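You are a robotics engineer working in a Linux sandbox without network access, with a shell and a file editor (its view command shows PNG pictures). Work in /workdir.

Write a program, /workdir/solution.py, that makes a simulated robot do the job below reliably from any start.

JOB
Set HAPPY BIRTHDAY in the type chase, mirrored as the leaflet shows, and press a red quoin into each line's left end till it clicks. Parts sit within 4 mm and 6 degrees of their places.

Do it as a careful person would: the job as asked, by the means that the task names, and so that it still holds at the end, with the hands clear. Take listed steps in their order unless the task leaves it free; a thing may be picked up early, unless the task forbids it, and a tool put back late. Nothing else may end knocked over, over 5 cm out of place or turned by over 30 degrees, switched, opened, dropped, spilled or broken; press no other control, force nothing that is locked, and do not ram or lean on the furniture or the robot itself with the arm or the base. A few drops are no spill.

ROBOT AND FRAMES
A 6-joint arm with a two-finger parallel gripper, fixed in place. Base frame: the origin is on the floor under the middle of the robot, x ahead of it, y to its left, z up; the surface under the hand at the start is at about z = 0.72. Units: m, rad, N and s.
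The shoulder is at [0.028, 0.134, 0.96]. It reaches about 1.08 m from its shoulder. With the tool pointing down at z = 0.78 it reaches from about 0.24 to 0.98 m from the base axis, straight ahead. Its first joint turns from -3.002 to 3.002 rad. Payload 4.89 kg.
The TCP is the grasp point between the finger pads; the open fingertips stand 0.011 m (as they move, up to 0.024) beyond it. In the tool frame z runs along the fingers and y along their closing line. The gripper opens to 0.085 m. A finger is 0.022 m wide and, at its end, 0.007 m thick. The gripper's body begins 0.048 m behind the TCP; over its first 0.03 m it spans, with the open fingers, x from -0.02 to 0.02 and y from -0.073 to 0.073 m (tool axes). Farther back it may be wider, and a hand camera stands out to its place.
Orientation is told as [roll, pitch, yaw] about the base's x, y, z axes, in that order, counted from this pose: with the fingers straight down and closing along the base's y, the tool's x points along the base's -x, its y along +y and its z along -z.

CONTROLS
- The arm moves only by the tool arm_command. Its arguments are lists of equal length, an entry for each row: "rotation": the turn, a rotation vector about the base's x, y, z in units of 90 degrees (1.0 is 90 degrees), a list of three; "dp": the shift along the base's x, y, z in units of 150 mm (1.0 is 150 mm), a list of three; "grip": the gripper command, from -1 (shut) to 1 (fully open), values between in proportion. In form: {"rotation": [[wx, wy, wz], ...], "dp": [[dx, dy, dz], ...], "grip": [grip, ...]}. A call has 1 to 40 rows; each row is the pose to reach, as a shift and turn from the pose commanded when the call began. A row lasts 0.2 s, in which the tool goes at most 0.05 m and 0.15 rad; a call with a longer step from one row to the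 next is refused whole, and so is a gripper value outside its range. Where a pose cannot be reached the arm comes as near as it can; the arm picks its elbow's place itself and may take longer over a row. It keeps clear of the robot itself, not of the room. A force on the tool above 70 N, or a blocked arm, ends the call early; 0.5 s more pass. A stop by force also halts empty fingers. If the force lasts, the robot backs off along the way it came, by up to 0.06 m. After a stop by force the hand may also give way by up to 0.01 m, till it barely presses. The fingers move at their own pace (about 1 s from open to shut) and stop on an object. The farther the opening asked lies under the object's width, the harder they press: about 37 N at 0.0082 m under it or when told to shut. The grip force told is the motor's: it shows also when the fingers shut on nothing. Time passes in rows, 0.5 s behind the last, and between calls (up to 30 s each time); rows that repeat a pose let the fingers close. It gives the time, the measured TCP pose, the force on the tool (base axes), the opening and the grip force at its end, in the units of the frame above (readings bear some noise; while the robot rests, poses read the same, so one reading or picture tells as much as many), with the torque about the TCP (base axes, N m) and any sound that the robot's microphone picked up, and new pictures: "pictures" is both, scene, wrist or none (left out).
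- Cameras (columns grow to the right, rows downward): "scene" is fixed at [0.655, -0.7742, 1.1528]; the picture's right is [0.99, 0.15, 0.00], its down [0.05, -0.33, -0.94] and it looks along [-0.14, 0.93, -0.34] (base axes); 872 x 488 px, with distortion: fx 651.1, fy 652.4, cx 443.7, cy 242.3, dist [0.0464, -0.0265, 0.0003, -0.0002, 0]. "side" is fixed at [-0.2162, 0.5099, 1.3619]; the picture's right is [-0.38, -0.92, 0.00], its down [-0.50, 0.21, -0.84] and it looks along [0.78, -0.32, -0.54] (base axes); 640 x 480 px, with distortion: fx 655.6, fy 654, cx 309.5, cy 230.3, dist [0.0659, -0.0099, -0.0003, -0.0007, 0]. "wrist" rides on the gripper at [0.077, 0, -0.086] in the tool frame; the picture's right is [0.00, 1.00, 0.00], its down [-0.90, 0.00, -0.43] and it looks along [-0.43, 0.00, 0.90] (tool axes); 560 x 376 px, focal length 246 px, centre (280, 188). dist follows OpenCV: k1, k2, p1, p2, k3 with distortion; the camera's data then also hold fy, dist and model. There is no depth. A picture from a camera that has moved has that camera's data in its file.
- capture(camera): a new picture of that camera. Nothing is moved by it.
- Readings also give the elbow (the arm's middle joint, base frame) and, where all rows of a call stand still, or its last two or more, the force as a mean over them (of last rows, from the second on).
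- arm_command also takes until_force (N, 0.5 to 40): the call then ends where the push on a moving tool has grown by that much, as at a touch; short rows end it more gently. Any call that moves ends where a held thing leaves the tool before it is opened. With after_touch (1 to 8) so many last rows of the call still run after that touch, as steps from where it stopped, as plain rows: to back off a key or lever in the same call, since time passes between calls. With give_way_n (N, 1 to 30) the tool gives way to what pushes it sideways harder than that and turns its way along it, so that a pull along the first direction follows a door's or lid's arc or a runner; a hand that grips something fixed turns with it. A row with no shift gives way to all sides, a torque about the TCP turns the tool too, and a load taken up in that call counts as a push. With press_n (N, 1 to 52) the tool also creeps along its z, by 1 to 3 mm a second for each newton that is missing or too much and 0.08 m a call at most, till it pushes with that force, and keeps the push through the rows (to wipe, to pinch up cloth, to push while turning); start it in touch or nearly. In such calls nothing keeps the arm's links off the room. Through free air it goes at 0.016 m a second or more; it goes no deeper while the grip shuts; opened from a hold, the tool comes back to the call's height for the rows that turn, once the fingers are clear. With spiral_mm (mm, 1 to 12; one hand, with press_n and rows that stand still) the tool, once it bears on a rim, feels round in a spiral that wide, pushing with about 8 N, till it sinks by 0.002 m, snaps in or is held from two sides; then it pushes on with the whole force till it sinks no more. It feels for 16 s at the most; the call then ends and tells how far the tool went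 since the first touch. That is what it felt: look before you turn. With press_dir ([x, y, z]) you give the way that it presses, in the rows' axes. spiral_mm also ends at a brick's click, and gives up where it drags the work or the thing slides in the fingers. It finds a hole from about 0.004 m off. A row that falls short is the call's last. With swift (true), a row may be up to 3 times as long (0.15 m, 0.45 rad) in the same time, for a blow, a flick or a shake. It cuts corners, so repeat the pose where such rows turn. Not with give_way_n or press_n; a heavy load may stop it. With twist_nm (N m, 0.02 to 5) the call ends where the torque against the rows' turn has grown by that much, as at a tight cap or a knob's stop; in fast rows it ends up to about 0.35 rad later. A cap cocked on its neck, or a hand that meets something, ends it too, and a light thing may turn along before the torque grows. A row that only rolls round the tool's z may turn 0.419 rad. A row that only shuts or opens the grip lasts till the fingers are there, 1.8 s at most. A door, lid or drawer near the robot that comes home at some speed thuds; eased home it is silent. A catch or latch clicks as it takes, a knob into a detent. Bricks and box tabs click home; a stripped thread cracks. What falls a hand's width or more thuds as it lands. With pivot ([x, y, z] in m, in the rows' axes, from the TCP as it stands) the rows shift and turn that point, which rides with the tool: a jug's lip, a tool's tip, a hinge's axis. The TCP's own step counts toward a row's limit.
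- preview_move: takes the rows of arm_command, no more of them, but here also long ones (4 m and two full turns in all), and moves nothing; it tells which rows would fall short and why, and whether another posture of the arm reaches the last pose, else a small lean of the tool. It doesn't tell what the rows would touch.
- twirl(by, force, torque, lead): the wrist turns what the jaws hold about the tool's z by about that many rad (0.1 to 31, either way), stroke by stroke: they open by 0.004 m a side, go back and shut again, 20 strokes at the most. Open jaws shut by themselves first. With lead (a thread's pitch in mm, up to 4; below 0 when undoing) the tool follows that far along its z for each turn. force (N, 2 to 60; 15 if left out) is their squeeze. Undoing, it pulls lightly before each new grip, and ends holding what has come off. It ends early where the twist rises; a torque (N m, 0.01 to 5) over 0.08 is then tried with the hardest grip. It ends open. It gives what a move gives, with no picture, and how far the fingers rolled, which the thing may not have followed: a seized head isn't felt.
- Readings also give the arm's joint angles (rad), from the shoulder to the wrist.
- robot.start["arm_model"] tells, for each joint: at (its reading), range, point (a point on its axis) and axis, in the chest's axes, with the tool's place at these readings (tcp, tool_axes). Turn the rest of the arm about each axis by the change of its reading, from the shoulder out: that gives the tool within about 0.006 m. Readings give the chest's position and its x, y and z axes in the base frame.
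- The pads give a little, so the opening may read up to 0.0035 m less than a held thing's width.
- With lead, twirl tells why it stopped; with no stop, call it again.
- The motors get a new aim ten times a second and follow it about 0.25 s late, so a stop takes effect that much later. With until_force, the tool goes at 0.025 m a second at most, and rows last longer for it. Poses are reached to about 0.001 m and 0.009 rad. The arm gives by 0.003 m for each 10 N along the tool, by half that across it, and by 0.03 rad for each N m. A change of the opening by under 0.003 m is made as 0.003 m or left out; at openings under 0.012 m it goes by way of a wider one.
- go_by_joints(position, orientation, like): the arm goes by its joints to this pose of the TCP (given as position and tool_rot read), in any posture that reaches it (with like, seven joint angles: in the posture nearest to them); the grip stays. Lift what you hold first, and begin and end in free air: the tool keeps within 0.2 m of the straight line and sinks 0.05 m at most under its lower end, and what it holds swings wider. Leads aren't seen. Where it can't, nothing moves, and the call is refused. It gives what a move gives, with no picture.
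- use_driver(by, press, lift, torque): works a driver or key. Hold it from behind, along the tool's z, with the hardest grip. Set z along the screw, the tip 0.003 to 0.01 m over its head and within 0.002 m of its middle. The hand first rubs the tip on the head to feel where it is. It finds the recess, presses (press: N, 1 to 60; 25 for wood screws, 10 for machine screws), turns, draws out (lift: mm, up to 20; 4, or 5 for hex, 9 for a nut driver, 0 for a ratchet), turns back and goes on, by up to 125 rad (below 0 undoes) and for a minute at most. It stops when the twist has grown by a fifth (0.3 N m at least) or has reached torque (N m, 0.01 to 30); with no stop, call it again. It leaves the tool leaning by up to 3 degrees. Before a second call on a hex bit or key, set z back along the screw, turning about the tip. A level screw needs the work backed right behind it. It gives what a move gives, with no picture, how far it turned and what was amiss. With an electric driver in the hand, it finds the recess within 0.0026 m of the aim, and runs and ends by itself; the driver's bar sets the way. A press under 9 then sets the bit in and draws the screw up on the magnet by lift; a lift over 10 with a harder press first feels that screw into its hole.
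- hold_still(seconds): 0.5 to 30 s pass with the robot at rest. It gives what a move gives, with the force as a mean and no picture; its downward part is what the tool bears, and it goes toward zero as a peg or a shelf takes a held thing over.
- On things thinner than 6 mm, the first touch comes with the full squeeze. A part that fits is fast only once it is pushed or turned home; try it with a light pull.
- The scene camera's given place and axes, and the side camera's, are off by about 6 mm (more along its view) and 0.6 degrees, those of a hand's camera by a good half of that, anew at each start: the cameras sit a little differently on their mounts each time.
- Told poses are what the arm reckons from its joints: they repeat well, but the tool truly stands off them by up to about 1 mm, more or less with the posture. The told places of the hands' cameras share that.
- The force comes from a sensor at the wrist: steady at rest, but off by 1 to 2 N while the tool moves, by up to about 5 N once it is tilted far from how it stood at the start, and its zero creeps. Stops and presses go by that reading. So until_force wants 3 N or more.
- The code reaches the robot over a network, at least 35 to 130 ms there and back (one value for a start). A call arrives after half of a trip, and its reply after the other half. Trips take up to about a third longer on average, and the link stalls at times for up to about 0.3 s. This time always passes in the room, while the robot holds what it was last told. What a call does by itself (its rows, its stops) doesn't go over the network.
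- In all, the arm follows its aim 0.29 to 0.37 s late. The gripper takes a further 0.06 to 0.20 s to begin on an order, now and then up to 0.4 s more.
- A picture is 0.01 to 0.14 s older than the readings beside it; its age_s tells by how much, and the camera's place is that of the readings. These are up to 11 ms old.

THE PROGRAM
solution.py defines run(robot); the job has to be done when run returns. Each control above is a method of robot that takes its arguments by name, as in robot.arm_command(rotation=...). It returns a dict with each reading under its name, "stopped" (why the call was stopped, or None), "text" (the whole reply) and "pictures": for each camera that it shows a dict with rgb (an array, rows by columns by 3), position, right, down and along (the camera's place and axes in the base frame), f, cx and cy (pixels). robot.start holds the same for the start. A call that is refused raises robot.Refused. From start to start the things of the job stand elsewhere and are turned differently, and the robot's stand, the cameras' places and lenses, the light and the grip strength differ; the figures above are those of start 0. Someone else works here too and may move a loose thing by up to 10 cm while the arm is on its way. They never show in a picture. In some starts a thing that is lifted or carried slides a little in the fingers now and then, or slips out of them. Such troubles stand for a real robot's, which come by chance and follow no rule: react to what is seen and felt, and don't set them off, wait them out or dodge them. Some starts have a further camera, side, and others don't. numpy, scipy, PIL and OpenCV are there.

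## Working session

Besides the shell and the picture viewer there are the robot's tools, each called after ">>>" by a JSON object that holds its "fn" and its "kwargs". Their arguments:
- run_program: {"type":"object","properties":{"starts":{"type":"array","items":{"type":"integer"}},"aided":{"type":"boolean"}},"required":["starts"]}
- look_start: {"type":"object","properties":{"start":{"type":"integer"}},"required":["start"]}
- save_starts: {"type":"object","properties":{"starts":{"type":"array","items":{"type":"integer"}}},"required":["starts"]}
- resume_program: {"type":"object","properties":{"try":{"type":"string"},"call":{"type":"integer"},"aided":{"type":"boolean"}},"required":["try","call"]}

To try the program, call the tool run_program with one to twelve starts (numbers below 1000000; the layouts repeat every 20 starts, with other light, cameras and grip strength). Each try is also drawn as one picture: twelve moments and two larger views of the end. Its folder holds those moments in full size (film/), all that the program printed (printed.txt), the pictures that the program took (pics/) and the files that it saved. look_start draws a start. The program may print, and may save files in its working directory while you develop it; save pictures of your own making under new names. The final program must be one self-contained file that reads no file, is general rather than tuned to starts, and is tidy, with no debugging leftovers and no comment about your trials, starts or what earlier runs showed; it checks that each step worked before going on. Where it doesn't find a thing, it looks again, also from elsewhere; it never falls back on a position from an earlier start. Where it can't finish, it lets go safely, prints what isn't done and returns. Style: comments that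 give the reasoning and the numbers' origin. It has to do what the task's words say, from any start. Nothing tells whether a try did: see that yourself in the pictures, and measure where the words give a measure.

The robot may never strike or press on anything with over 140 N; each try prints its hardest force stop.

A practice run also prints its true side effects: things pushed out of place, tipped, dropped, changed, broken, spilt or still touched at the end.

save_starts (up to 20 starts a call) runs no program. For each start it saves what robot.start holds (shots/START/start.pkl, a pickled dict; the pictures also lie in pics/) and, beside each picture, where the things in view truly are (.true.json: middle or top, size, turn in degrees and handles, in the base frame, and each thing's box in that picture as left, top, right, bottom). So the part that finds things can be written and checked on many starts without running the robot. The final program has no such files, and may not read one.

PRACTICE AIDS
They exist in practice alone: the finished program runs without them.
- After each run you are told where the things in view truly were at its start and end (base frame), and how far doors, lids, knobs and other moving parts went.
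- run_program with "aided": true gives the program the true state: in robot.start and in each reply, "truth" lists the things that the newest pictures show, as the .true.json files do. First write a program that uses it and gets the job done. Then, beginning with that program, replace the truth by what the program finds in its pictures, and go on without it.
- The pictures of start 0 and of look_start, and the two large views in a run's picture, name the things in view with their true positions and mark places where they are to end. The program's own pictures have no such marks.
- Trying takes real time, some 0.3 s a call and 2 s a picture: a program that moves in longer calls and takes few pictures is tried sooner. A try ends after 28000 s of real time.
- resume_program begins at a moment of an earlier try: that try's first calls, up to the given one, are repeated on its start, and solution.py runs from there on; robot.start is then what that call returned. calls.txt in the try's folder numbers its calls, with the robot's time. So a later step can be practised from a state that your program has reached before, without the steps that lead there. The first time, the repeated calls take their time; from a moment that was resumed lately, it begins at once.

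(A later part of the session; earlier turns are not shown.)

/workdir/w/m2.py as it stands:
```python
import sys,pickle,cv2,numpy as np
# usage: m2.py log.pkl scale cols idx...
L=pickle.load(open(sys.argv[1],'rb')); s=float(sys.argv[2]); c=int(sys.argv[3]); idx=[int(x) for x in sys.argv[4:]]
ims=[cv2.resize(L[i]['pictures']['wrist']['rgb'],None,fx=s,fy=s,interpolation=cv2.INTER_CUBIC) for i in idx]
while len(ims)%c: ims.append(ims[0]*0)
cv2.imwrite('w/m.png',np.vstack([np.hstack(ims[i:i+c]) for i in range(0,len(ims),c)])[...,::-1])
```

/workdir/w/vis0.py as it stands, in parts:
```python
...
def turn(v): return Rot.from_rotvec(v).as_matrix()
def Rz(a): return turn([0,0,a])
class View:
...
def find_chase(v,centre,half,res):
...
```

View /workdir/w/m.png

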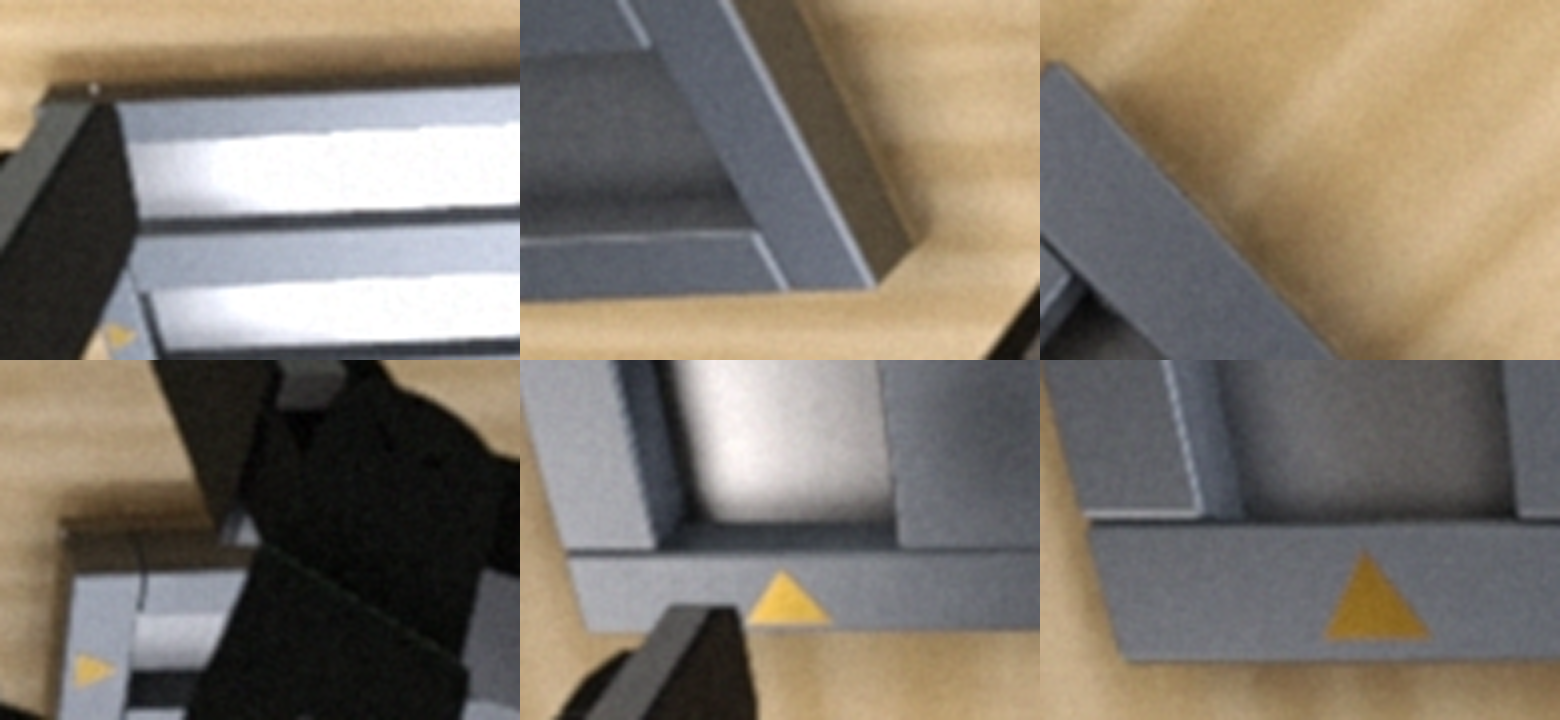

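```bash
cd /workdir; python3 -c "
import pickle,numpy as np
for i in (0,1,5,7,16):
    m=pickle.load(open(f'shots/{i}/start.pkl','rb'))['arm_model']; P=np.array(m['point']); print(P[0],np.linalg.norm(np.diff(P,axis=0),axis=1).round(4),m['range'][6], np.linalg.norm(P[6]-m['tcp']))
"
cat > w/base.py <<'E'
import numpy as np, cv2, pickle, time
from scipy.spatial.transform import Rotation as Rot
R0=np.diag([-1.,1.,-1.])
def Rx(a): return Rot.from_rotvec([a,0,0]).as_matrix()
def Ry(a): return Rot.from_rotvec([0,a,0]).as_matrix()
def toolR(rpy): return Rot.from_euler('xyz',rpy).as_matrix()@R0
def wrap(a): return (a+np.pi)%(2*np.pi)-np.pi
def posture(p,R):
    W=p-0.242*R[:,2]-[0.06,0,0.96]; rho=np.hypot(W[0],W[1]); q1=np.arctan2(W[1],W[0])-np.arcsin(min(1,0.1333/rho))
    n=np.array([-np.sin(q1),np.cos(q1),0]); a=np.cross(R[:,2],n); a/=np.linalg.norm(a)
    V=W-0.0997*a-0.1333*n
    return q1,np.linalg.norm(V),np.arctan2(-(R[:,1]@a)*-1,R[:,1]@n)
class Arm:
    def __init__(s,robot):
        s.r=robot; s.last=robot.start; s.p=np.array(robot.start['position'],float); s.R=toolR(robot.start['tool_rot']); s.g=1.0; s.log=[]
    def go(s,p=None,R=None,g=None,step=0.045,ang=0.14,hold=0,pics=None,tag=None,**kw):
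        p=s.p if p is None else np.array(p,float); R=s.R if R is None else R; g=s.g if g is None else g
        q0=posture(s.p,s.R); q1=posture(p,R)
        dyaw=(q1[0]-q1[2])-(q0[0]-q0[2])
        rest=Rot.from_matrix(R@(Rz(dyaw)@s.R).T).as_rotvec(); d=p-s.p
        n=max(1,int(np.ceil(np.linalg.norm(d)/step)),int(np.ceil((abs(dyaw)+np.linalg.norm(rest))/ang)))
        F=[(i+1)/n for i in range(n)]+[1]*hold; p0,Ra=s.p,s.R
        poses=[(p0+d*f,turn(Rz(dyaw*(f-1))@rest*f)@Rz(dyaw*f)@Ra) for f in F]
        while poses:
            part,poses=poses[:20],poses[20:]
            k=dict(kw)
            if pics and not poses: k['pictures']=pics
            r=s.r.arm_command(rotation=[list(Rot.from_matrix(Q@s.R.T).as_rotvec()/(np.pi/2)) for _,Q in part],dp=[list((x-s.p)/0.15) for x,_ in part],grip=[g]*len(part),**k)
            s.p,s.R=part[-1]; s.g=g; s.last=r
            if r['stopped'] or np.linalg.norm(s.p-r['position'])>0.003:
                print('STOP',r['stopped'],s.p.round(4),r['text']); s.p=np.array(r['position']); s.R=toolR(r['tool_rot']); break
        if pics: r['tag']=tag; r['cmd']=(p,R); s.log.append(r)
        return r
E
cat > w/collect.py <<'E'
def run(robot):
    a=Arm(robot); t=time.time()
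    sc,c,al=max((find_chase(View(p),(0.4,0.3),0.8,0.006) for p in robot.start['pictures'].values()),key=lambda x:x[0])
    if Rz(al)[:2,1]@c[:2]<0: al-=np.pi
    def W(u,v,z): return np.array([c[0],c[1],0])+Rz(al)@[u,v,z]
    def shoot(p,yaw,tag,pitch=0,roll=0,g=1,hold=2):
        R=Rz(al+yaw)@Ry(pitch)@Rx(roll)@R0; p=np.array(p,float)
        rad=np.array([p[0]-0.06,p[1],0]); rad/=np.linalg.norm(rad)
        for k in range(30):
            if posture(p,R)[1]<0.805: break
            R=turn(np.cross(rad,[0,0,1])*0.02)@R
        r=a.go(p,R,g=g,hold=hold,pics='wrist',tag=tag)
        return r
    a.go(a.p*[1,1,0]+[0,0,max(1.0,a.p[2])])
    r=shoot(W(0,-0.06,1.0),np.pi/2,'first')
    print(posture(a.p,a.R),r['joint angles'])
    sc,c,al2=find_chase(View(r['pictures']['wrist']),c,0.25,0.003); al=al+wrap(2*(al2-al))/2
    for yaw,pitch,roll in((0,0,0),(0.7,0,0),(np.pi-0.7,0,0),(np.pi,0,0),(np.pi,-0.4,0),(0,-0.4,0)):
        shoot(W(-np.cos(yaw)*0.05*(pitch<0)*-1,0,0.85 if pitch==0 else 0.87),yaw,'cal',pitch,roll)
    for u,v in((0,0.08),(0.27,0.05),(0.27,-0.15),(0,-0.15),(-0.27,-0.15),(-0.27,0.08)):
        p=W(u,v,0.93)
        rr=np.hypot(p[0]-0.06,p[1])
        if rr<0.3: p[:2]=[0.06,0]+(p[:2]-[0.06,0])*0.3/rr
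        shoot(p,np.pi/2,'survey')
    T={}
    for r in [robot.start]+a.log:
        for th in r['truth']: T[(th['name'],tuple(th['centre']))]=th
    T=sorted(T.values(),key=lambda th:np.arctan2(th['centre'][1],th['centre'][0]),reverse=True)
    for th in T:
        P=np.array(th['centre']); y=wrap(np.radians(th['yaw'])-al)
        if np.sin(y)<0: y=wrap(y+np.pi)
        uv=Rz(-al)@(P-W(0,0,0))
        if uv[1]>0.09: y=np.pi/2
        a.go(a.p*[1,1,0]+[0,0,0.82]) if a.p[2]<0.815 else None
        if np.hypot(P[0]-0.06,P[1])<0.25: continue
        shoot([P[0],P[1],0.82],y,('hover',th),g=0.3,hold=1)
        if th['tilt']>5:
            shoot([P[0],P[1],0.82]+Rz(al+y)@[0.07,0.0,0],y,('hover2',th),g=0.3,hold=1) if uv[1]<0.05 else shoot([P[0],P[1],0.83]+Rz(al)@[0.06,0.0,0],y,('hover2',th),g=0.3,hold=1)
    pickle.dump(dict(log=a.log,truth=T,c=c,al=al),open('log.pkl','wb'))
    print(round(time.time()-t))
E
cat > w/touch.py <<'E'
def run(robot):
    a=Arm(robot); t=time.time()
    a.go([0.43,0.55,0.95])
    def touch(x,y,g,z0=0.78):
        a.go([x,y,z0],R0,g=g,hold=6)
        r0=robot.hold_still(seconds=0.5)
        r=a.go([x,y,0.73],step=0.002,until_force=4)
        r1=robot.hold_still(seconds=0.6)
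        print('touch',x,y,g,r0['position'],r0['wrist_force'],'->',r1['position'],r1['wrist_force'],r1['width'],r1['tool_rot'])
        r=a.go([x,y,z0],hold=1); print('  back',r['position'])
    touch(0.40,0.525,-1)
    touch(0.40,0.525,-0.15)
    touch(0.40,0.525,0.0)
    touch(0.40,0.525,0.2)
    touch(0.40,0.6103,-1,0.79)
    touch(0.40,0.5793,-1,0.79)
    touch(0.50,0.6413,-1,0.79)
    touch(0.40,0.6103,1,0.79)
    for g in (1,0.6,0.3,0.1,0,-0.15,-0.4,-0.7,-1):
        r=a.go([0.40,0.45,0.8],g=g,hold=5,pics='wrist',tag=g); print(g,r['width'])
    pickle.dump(a.log,open('log.pkl','wb'))
E
cat w/vis0.py w/base.py w/touch.py > solution.py
```

```text
[0.06 0.   0.  ] [0.138  0.     0.4447 0.3919 0.127  0.1414] [-3.05433, 3.05433] 0.1421
[0.06 0.   0.  ] [0.138  0.     0.4448 0.392  0.1271 0.1414] [-3.05433, 3.05433] 0.14200003521126323
[0.06 0.   0.  ] [0.138  0.     0.4448 0.392  0.127  0.1414] [-3.05433, 3.05433] 0.14210063335537954
[0.06 0.   0.  ] [0.138  0.     0.4448 0.3921 0.1271 0.1414] [-3.05433, 3.05433] 0.14200003521126323
[0.06 0.   0.  ] [0.138  0.     0.4447 0.392  0.127  0.1414] [-3.05433, 3.05433] 0.14210003518648404
```

>>> {"fn": "run_program", "kwargs": {"starts": [1], "aided": true}}

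```text
start 1: the program ran to its end; ended at 98 s after 51 calls; force stops 0; side effects: none; picture: runs/004_start1/film.png
truly, at the start (base frame, m): spacing block middle [0.167, 0.657, 0.738], turned 121.0 degrees; letter h block middle [0.683, 0.63, 0.741], turned 0.0 degrees; letter a block middle [0.442, 0.454, 0.732], turned -128.0 degrees; letter p block middle [0.749, 0.63, 0.741], turned 0.0 degrees; letter p block middle [0.127, 0.747, 0.741], turned 178.0 degrees; letter y block middle [0.617, 0.63, 0.741], turned 0.0 degrees; spacing block middle [0.47, 0.719, 0.738], turned 1.0 degrees; letter b block middle [0.636, 0.349, 0.732], turned -37.0 degrees; letter i block middle [0.144, 0.391, 0.732], turned -53.0 degrees; letter r block middle [0.62, 0.444, 0.732], turned 9.0 degrees; letter t block middle [0.238, 0.645, 0.741], turned -177.0 degrees; letter h block middle [0.579, 0.373, 0.732], turned -150.0 degrees; letter d block middle [0.153, 0.595, 0.741], turned -88.0 degrees; letter a block middle [0.683, 0.715, 0.741], turned 0.0 degrees; letter y block middle [0.134, 0.534, 0.741], turned -74.0 degrees; spring quoin middle [0.628, 0.761, 0.739], turned -178.0 degrees
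truly, at the end (base frame, m): spacing block middle [0.167, 0.657, 0.738], turned 121.0 degrees; letter h block middle [0.683, 0.63, 0.741], turned 0.0 degrees; letter a block middle [0.442, 0.454, 0.732], turned -128.0 degrees; letter p block middle [0.749, 0.63, 0.741], turned 0.0 degrees; letter p block middle [0.127, 0.747, 0.741], turned 178.0 degrees; letter y block middle [0.617, 0.63, 0.741], turned 0.0 degrees; spacing block middle [0.47, 0.719, 0.738], turned 1.0 degrees; letter b block middle [0.636, 0.349, 0.732], turned -37.0 degrees; letter i block middle [0.144, 0.391, 0.732], turned -53.0 degrees; letter r block middle [0.62, 0.444, 0.732], turned 9.0 degrees; letter t block middle [0.238, 0.645, 0.741], turned -177.0 degrees; letter h block middle [0.579, 0.373, 0.732], turned -150.0 degrees; letter d block middle [0.153, 0.595, 0.741], turned -88.0 degrees; letter a block middle [0.683, 0.715, 0.741], turned 0.0 degrees; letter y block middle [0.134, 0.534, 0.741], turned -74.0 degrees; spring quoin middle [0.628, 0.761, 0.739], turned -178.0 degrees
22.8
joint angles: [0.84, 0.726, 0.0, 1.634, 2.361, 1.573, 0.84]
elbow: [0.2428, 0.2149, 1.278]
joints allow a turn about the tool's z of: [2.094, -3.84]
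chest position: [-0.0001, -0.0001, 0.9602]
chest axes: [[1.0, 0.0, 0.0], [0.0, 1.0, 0.0], [0.0, 0.0, 1.0]]
stopped in row 19: the force on the tool changed by as much as was asked; the commanded pose now lies on the row's line, as far along as the tool got
touch 0.4 0.5793 -1 [0.4002, 0.5799, 0.7899] [-0.1, 0.4, 0.2] -> [0.4002, 0.5793, 0.7578] [-0.3, -0.2, 0.7] 0.0 [0.0, -0.002, 0.0]
  back [0.4001, 0.579, 0.7899]
STOP stopped in row 19: the force on the tool changed by as much as was asked; the commanded pose now lies on the row's line, as far along as the tool got [0.5    0.6413 0.7513] clock: 63.4
position: [0.4999, 0.6416, 0.7578]
tool_rot: [-0.003, 0.002, 0.0]
wrist_force: [-0.4, 0.1, 0.7]
torque: [-0.02, -0.06, 0.02]
width: 0.0
grasp_force: 22.8
joint angles: [0.798, 0.927, 0.0, 1.225, 2.147, 1.573, 0.798]
elbow: [0.2921, 0.2479, 1.2151]
joints allow a turn about the tool's z of: [2.269, -3.84]
chest position: [-0.0001, -0.0001, 0.9602]
chest axes: [[1.0, 0.0, 0.0], [0.0, 1.0, 0.0], [0.0, 0.0, 1.0]]
stopped in row 19: the force on the tool changed by as much as was asked; the commanded pose now lies on the row's line, as far along as the tool got
touch 0.5 0.6413 -1 [0.4997, 0.6416, 0.7896] [-0.3, -0.2, 0.1] -> [0.4999, 0.6416, 0.7578] [-0.2, 0.1, 0.6] 0.0 [-0.003, 0.002, 0.0]
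  back [0.4995, 0.6413, 0.7899]
STOP stopped in row 3: the force on the tool changed by as much as was asked; the commanded pose now lies on the row's line, as far along as the tool got [0.4    0.6103 0.73  ] clock: 75.2
position: [0.3999, 0.6101, 0.751]
tool_rot: [0.004, -0.004, 0.0]
wrist_force: [-0.6, 0.4, -1.4]
torque: [0.02, -0.06, 0.01]
width: 0.0844
grasp_force: 0.0
joint angles: [0.869, 0.782, 0.0, 1.546, 2.332, 1.571, 0.869]
elbow: [0.2481, 0.233, 1.262]
joints allow a turn about the tool's z of: [2.094, -3.84]
chest position: [-0.0001, -0.0001, 0.9602]
chest axes: [[1.0, 0.0, 0.0], [0.0, 1.0, 0.0], [0.0, 0.0, 1.0]]
stopped in row 3: the force on the tool changed by as much as was asked; the commanded pose now lies on the row's line, as far along as the tool got
touch 0.4 0.6103 1 [0.3997, 0.6097, 0.7899] [0.0, 0.3, -0.2] -> [0.3999, 0.6102, 0.751] [-0.7, 0.2, -1.2] 0.0844 [0.004, -0.004, 0.0]
  back [0.4003, 0.6102, 0.7906]
1 0.0852
0.6 0.0684
0.3 0.0552
0.1 0.0472
0 0.042
-0.15 0.036
-0.4 0.0252
-0.7 0.0132
-1 0.0
```

```bash
cd /workdir; grep -E "^touch|^STOP|back|^stopped" runs/004_start1/printed.txt | cut -c1-200 | grep -v "^stopped"; sed -i "s/print('STOP',r\['stopped'\],s.p.round(4),r\['text'\])/print('STOP',str(r['stopped'])[:60],s.p.round(4),r['position'],r['text'].splitlines()[-1][:150] if not r['stopped'] else '')/" w/base.py;  python3 w/m2.py runs/004_start1/log.pkl 1 3 0 1 2 3 4 5 6 7 8; cat w/vis0.py w/base.py w/collect.py > solution.py
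```

```text
STOP stopped in row 16: the force on the tool changed by as much as was asked; the commanded pose now lies on the row's line, as far along as the tool got [0.4    0.525  0.7415] clock: 10.1
touch 0.4 0.525 -1 [0.3994, 0.5249, 0.7801] [-0.2, 0.0, 0.3] -> [0.3996, 0.525, 0.753] [0.0, -0.1, 0.2] 0.0 [0.002, 0.002, 0.0]
  back [0.4002, 0.5247, 0.7797]
STOP stopped in row 9: the force on the tool changed by as much as was asked; the commanded pose now lies on the row's line, as far along as the tool got [0.4    0.525  0.7415] clock: 18.0
touch 0.4 0.525 -0.15 [0.4003, 0.5247, 0.7796] [0.1, -0.1, -0.7] -> [0.4003, 0.5246, 0.7669] [-0.3, 0.3, 0.6] 0.036 [0.002, 0.002, 0.0]
  back [0.3997, 0.5253, 0.7803]
STOP stopped in row 9: the force on the tool changed by as much as was asked; the commanded pose now lies on the row's line, as far along as the tool got [0.4    0.525  0.7415] clock: 26.0
touch 0.4 0.525 0.0 [0.3995, 0.5254, 0.7794] [-0.3, 0.1, -0.1] -> [0.3998, 0.5254, 0.7662] [-0.1, -0.3, 0.4] 0.0428 [-0.004, -0.005, 0.0]
  back [0.3996, 0.5252, 0.7798]
STOP stopped in row 10: the force on the tool changed by as much as was asked; the commanded pose now lies on the row's line, as far along as the tool got [0.4    0.525  0.7415] clock: 34.0
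touch 0.4 0.525 0.2 [0.3997, 0.5252, 0.7798] [-0.1, 0.0, -0.4] -> [0.3999, 0.5253, 0.7648] [0.2, 0.2, 0.4] 0.0508 [0.002, 0.002, 0.0]
  back [0.3998, 0.5253, 0.78]
STOP stopped in row 13: the force on the tool changed by as much as was asked; the commanded pose now lies on the row's line, as far along as the tool got [0.4    0.6103 0.7513] clock: 43.0
touch 0.4 0.6103 -1 [0.3998, 0.6106, 0.79] [-0.1, -0.1, 0.2] -> [0.4001, 0.6104, 0.7678] [-0.2, 0.0, 0.7] 0.0 [0.0, -0.002, 0.0]
  back [0.4001, 0.6106, 0.79]
STOP stopped in row 19: the force on the tool changed by as much as was asked; the commanded pose now lies on the row's line, as far along as the tool got [0.4    0.5793 0.7513] clock: 53.0
touch 0.4 0.5793 -1 [0.4002, 0.5799, 0.7899] [-0.1, 0.4, 0.2] -> [0.4002, 0.5793, 0.7578] [-0.3, -0.2, 0.7] 0.0 [0.0, -0.002, 0.0]
  back [0.4001, 0.579, 0.7899]
STOP stopped in row 19: the force on the tool changed by as much as was asked; the commanded pose now lies on the row's line, as far along as the tool got [0.5    0.6413 0.7513] clock: 63.4
touch 0.5 0.6413 -1 [0.4997, 0.6416, 0.7896] [-0.3, -0.2, 0.1] -> [0.4999, 0.6416, 0.7578] [-0.2, 0.1, 0.6] 0.0 [-0.003, 0.002, 0.0]
  back [0.4995, 0.6413, 0.7899]
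STOP stopped in row 3: the force on the tool changed by as much as was asked; the commanded pose now lies on the row's line, as far along as the tool got [0.4    0.6103 0.73  ] clock: 75.2
touch 0.4 0.6103 1 [0.3997, 0.6097, 0.7899] [0.0, 0.3, -0.2] -> [0.3999, 0.6102, 0.751] [-0.7, 0.2, -1.2] 0.0844 [0.004, -0.004, 0.0]
  back [0.4003, 0.6102, 0.7906]
```

View /workdir/w/m.png

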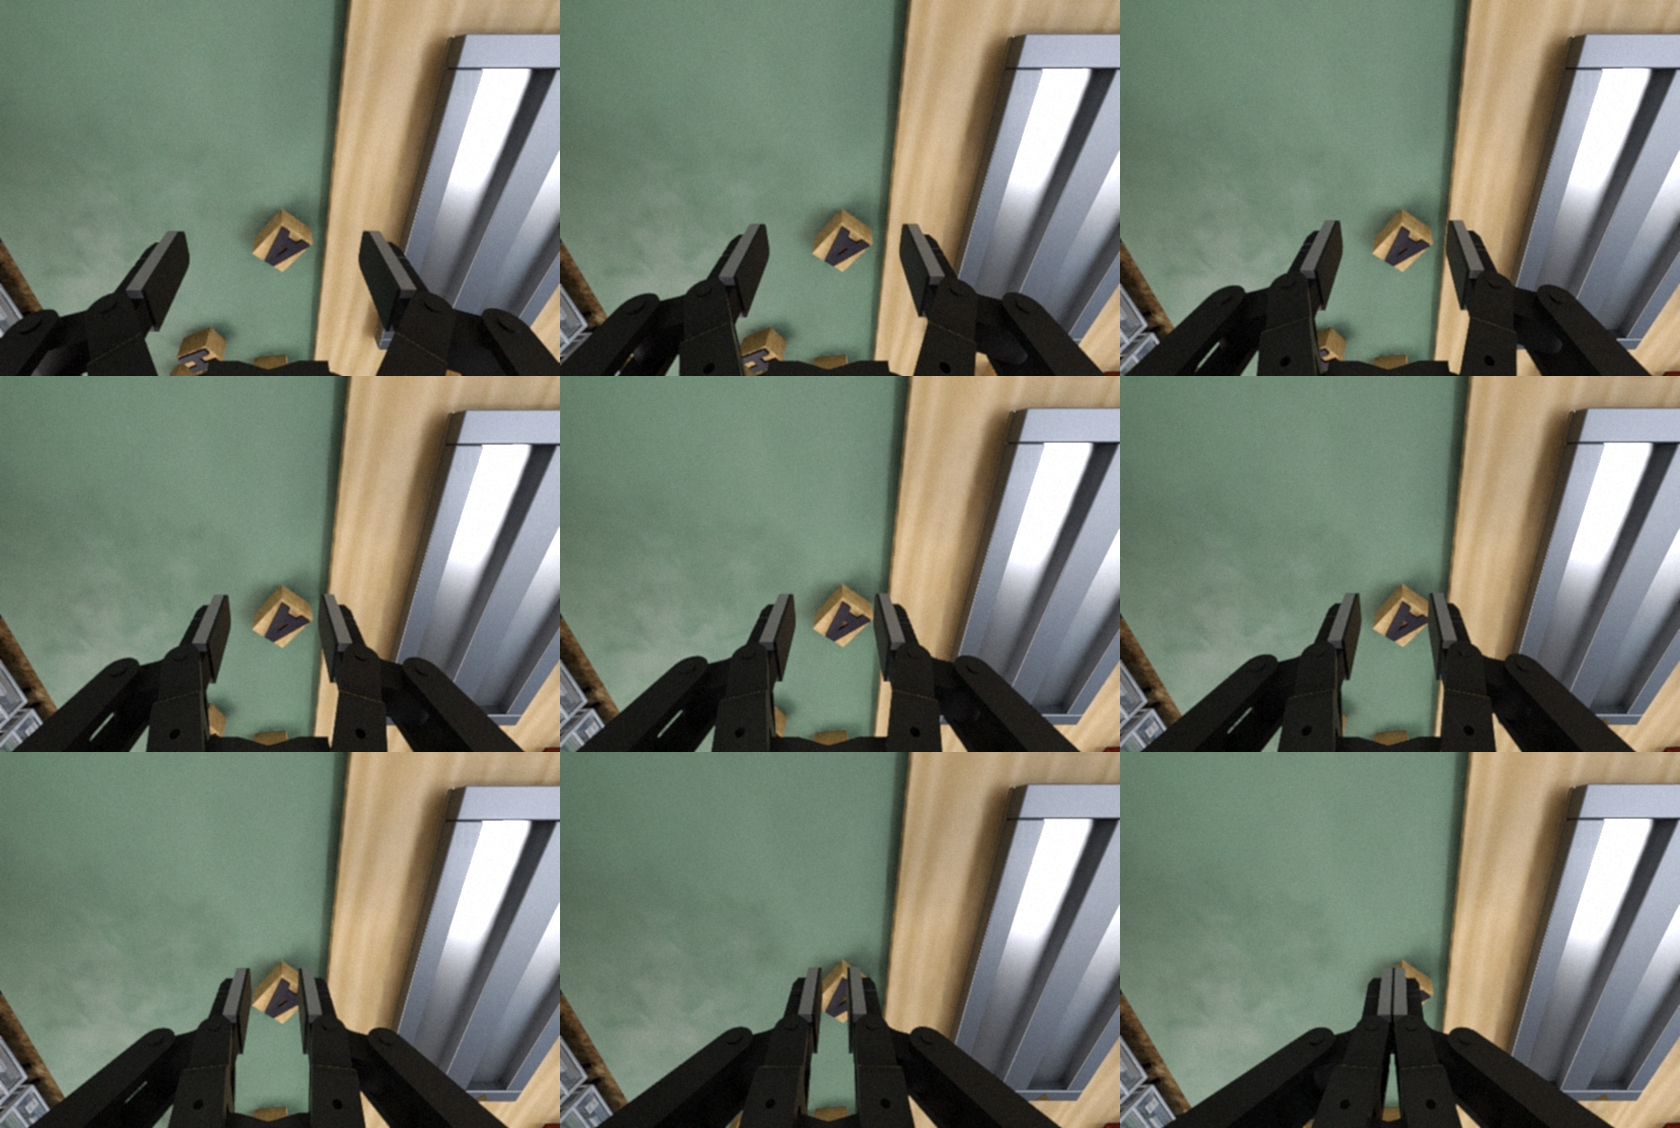

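>>> {"fn": "run_program", "kwargs": {"starts": [7,9], "aided": true}}

```text
start 7: the program ran to its end; ended at 85 s after 35 calls; force stops 0; side effects: none; picture: runs/005_start7/film.png
truly, at the start (base frame, m): spacing block middle [0.283, 0.571, 0.738], turned -171.0 degrees; letter h block middle [0.733, 0.58, 0.741], turned 0.0 degrees; letter a block middle [0.291, 0.445, 0.741], turned 80.0 degrees; letter p block middle [0.799, 0.58, 0.741], turned 0.0 degrees; letter p block middle [0.236, 0.727, 0.738], turned 48.0 degrees; letter y block middle [0.67, 0.552, 0.741], turned -100.0 degrees; spacing block middle [0.516, 0.719, 0.738], turned -106.0 degrees; letter b block middle [0.719, 0.442, 0.741], turned 101.0 degrees; letter i block middle [0.151, 0.51, 0.741], turned 167.0 degrees; letter r block middle [0.815, 0.43, 0.738], turned 22.0 degrees; letter t block middle [0.097, 0.676, 0.734], turned -6.0 degrees; letter h block middle [0.631, 0.451, 0.741], turned 179.0 degrees; letter d block middle [0.141, 0.603, 0.741], turned 154.0 degrees; letter a block middle [0.733, 0.665, 0.741], turned 0.0 degrees; letter y block middle [0.205, 0.382, 0.732], turned -82.0 degrees; spring quoin middle [0.644, 0.693, 0.739], turned 178.0 degrees
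truly, at the end (base frame, m): spacing block middle [0.283, 0.571, 0.738], turned -171.0 degrees; letter h block middle [0.733, 0.58, 0.741], turned 0.0 degrees; letter a block middle [0.291, 0.445, 0.741], turned 80.0 degrees; letter p block middle [0.799, 0.58, 0.741], turned 0.0 degrees; letter p block middle [0.236, 0.727, 0.738], turned 48.0 degrees; letter y block middle [0.67, 0.552, 0.741], turned -100.0 degrees; spacing block middle [0.516, 0.719, 0.738], turned -106.0 degrees; letter b block middle [0.719, 0.442, 0.741], turned 101.0 degrees; letter i block middle [0.151, 0.51, 0.741], turned 167.0 degrees; letter r block middle [0.815, 0.43, 0.738], turned 22.0 degrees; letter t block middle [0.097, 0.676, 0.734], turned -6.0 degrees; letter h block middle [0.631, 0.451, 0.741], turned 179.0 degrees; letter d block middle [0.141, 0.603, 0.741], turned 154.0 degrees; letter a block middle [0.733, 0.665, 0.741], turned 0.0 degrees; letter y block middle [0.205, 0.382, 0.732], turned -82.0 degrees; spring quoin middle [0.644, 0.693, 0.739], turned 178.0 degrees
(np.float64(0.6691204900905442), np.float64(0.6215798747846676), np.float64(-0.9016758367043523)) [0.67, 0.428, 0.0, 1.412, 1.838, 1.573, -0.902]
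102

start 9: the program ran to its end; ended at 89 s after 35 calls; force stops 0; side effects: none; picture: runs/005_start9/film.png
truly, at the start (base frame, m): spacing block middle [0.072, 0.681, 0.735], turned -73.0 degrees; letter h block middle [0.683, 0.53, 0.741], turned 0.0 degrees; letter a block middle [0.257, 0.385, 0.739], turned -58.0 degrees; letter p block middle [0.749, 0.53, 0.741], turned 0.0 degrees; letter p block middle [0.131, 0.538, 0.741], turned 163.0 degrees; letter y block middle [0.603, 0.544, 0.741], turned 179.0 degrees; spacing block middle [0.274, 0.641, 0.738], turned -103.0 degrees; letter b block middle [0.604, 0.3, 0.732], turned -94.0 degrees; letter i block middle [0.057, 0.442, 0.726], turned 5.0 degrees; letter r block middle [0.664, 0.361, 0.732], turned -87.0 degrees; letter t block middle [0.272, 0.552, 0.741], turned 88.0 degrees; letter h block middle [0.591, 0.25, 0.732], turned 83.0 degrees; letter d block middle [0.194, 0.665, 0.741], turned 84.0 degrees; letter a block middle [0.683, 0.615, 0.741], turned 0.0 degrees; letter y block middle [0.1, 0.304, 0.732], turned 65.0 degrees; spring quoin middle [0.617, 0.615, 0.739], turned 0.0 degrees
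truly, at the end (base frame, m): spacing block middle [0.072, 0.681, 0.735], turned -73.0 degrees; letter h block middle [0.683, 0.53, 0.741], turned 0.0 degrees; letter a block middle [0.257, 0.385, 0.739], turned -58.0 degrees; letter p block middle [0.749, 0.53, 0.741], turned 0.0 degrees; letter p block middle [0.131, 0.538, 0.741], turned 163.0 degrees; letter y block middle [0.603, 0.544, 0.741], turned 179.0 degrees; spacing block middle [0.274, 0.641, 0.738], turned -103.0 degrees; letter b block middle [0.604, 0.3, 0.732], turned -94.0 degrees; letter i block middle [0.057, 0.442, 0.726], turned 5.0 degrees; letter r block middle [0.664, 0.361, 0.732], turned -87.0 degrees; letter t block middle [0.272, 0.552, 0.741], turned 88.0 degrees; letter h block middle [0.591, 0.25, 0.732], turned 83.0 degrees; letter d block middle [0.194, 0.665, 0.741], turned 84.0 degrees; letter a block middle [0.683, 0.615, 0.741], turned 0.0 degrees; letter y block middle [0.1, 0.304, 0.732], turned 65.0 degrees; spring quoin middle [0.617, 0.615, 0.739], turned 0.0 degrees
(np.float64(0.6424265729163241), np.float64(0.5557789546994469), np.float64(-0.9981829239583457)) [0.642, 0.257, 0.0, 1.649, 1.906, 1.571, -0.998]
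104
```

```bash
cd /workdir; ls runs
```

```text
002_start1
003_start1
004_start1
005_start7
005_start9
```

```bash
cd /workdir; sed -i "s/^L=pickle.load(open(sys.argv\[1\],'rb'));/L=pickle.load(open(sys.argv[1],'rb')); L=L['log'] if isinstance(L,dict) else L;/" w/m2.py; python3 w/m2.py runs/005_start7/log.pkl 1 3 0 1 2 4 5 6 7 8 9 10 11 12 13 14 15
```

```text
(no output)
```

View /workdir/w/m.png

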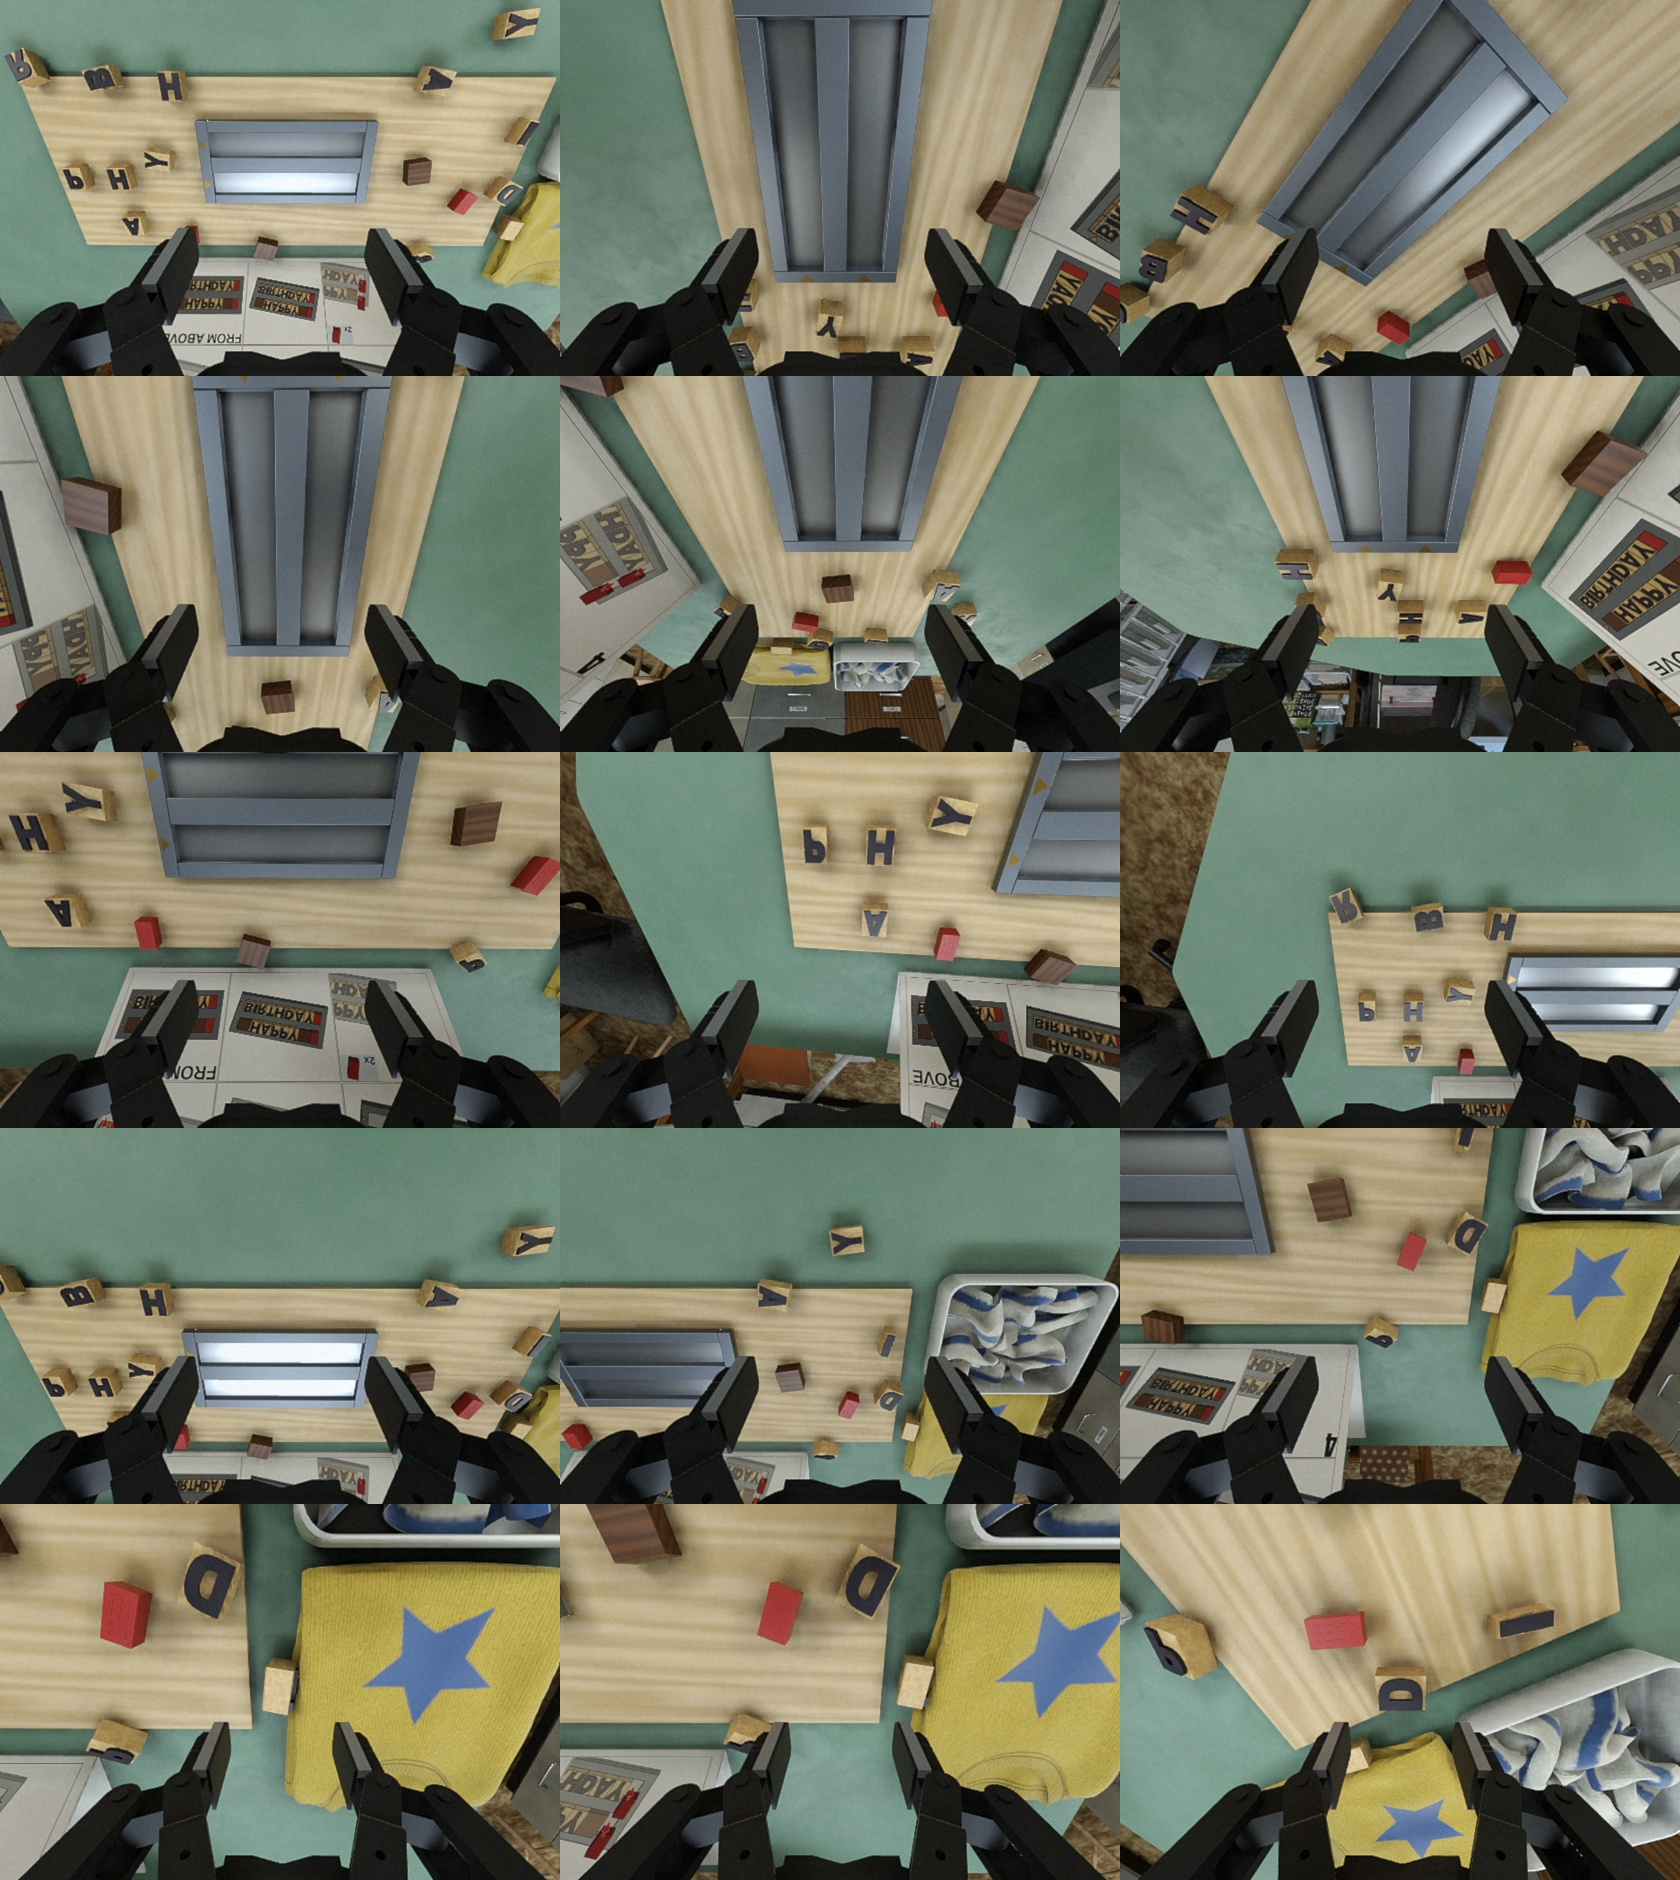

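```bash
cd /workdir; python3 - <<'E'
s=open('w/collect.py').read()
s=s.replace("(np.pi,-0.4,0),(0,-0.4,0))","(np.pi,0.4,0),(0,0.4,0))").replace("np.cos(yaw)*0.05*(pitch<0)*-1","np.cos(yaw)*0.03*(pitch>0)").replace("0.85 if pitch==0 else 0.87","0.85 if pitch==0 else 0.81")
s=s.replace("(0.27,-0.15),(0,-0.15),(-0.27,-0.15)","(0.27,-0.18),(0,-0.18),(-0.27,-0.18)").replace("    print(posture(a.p,a.R),r['joint angles'])\n","")
open('w/collect.py','w').write(s)
E
cat w/vis0.py w/base.py w/collect.py > solution.py
```

```text
(no output)
```

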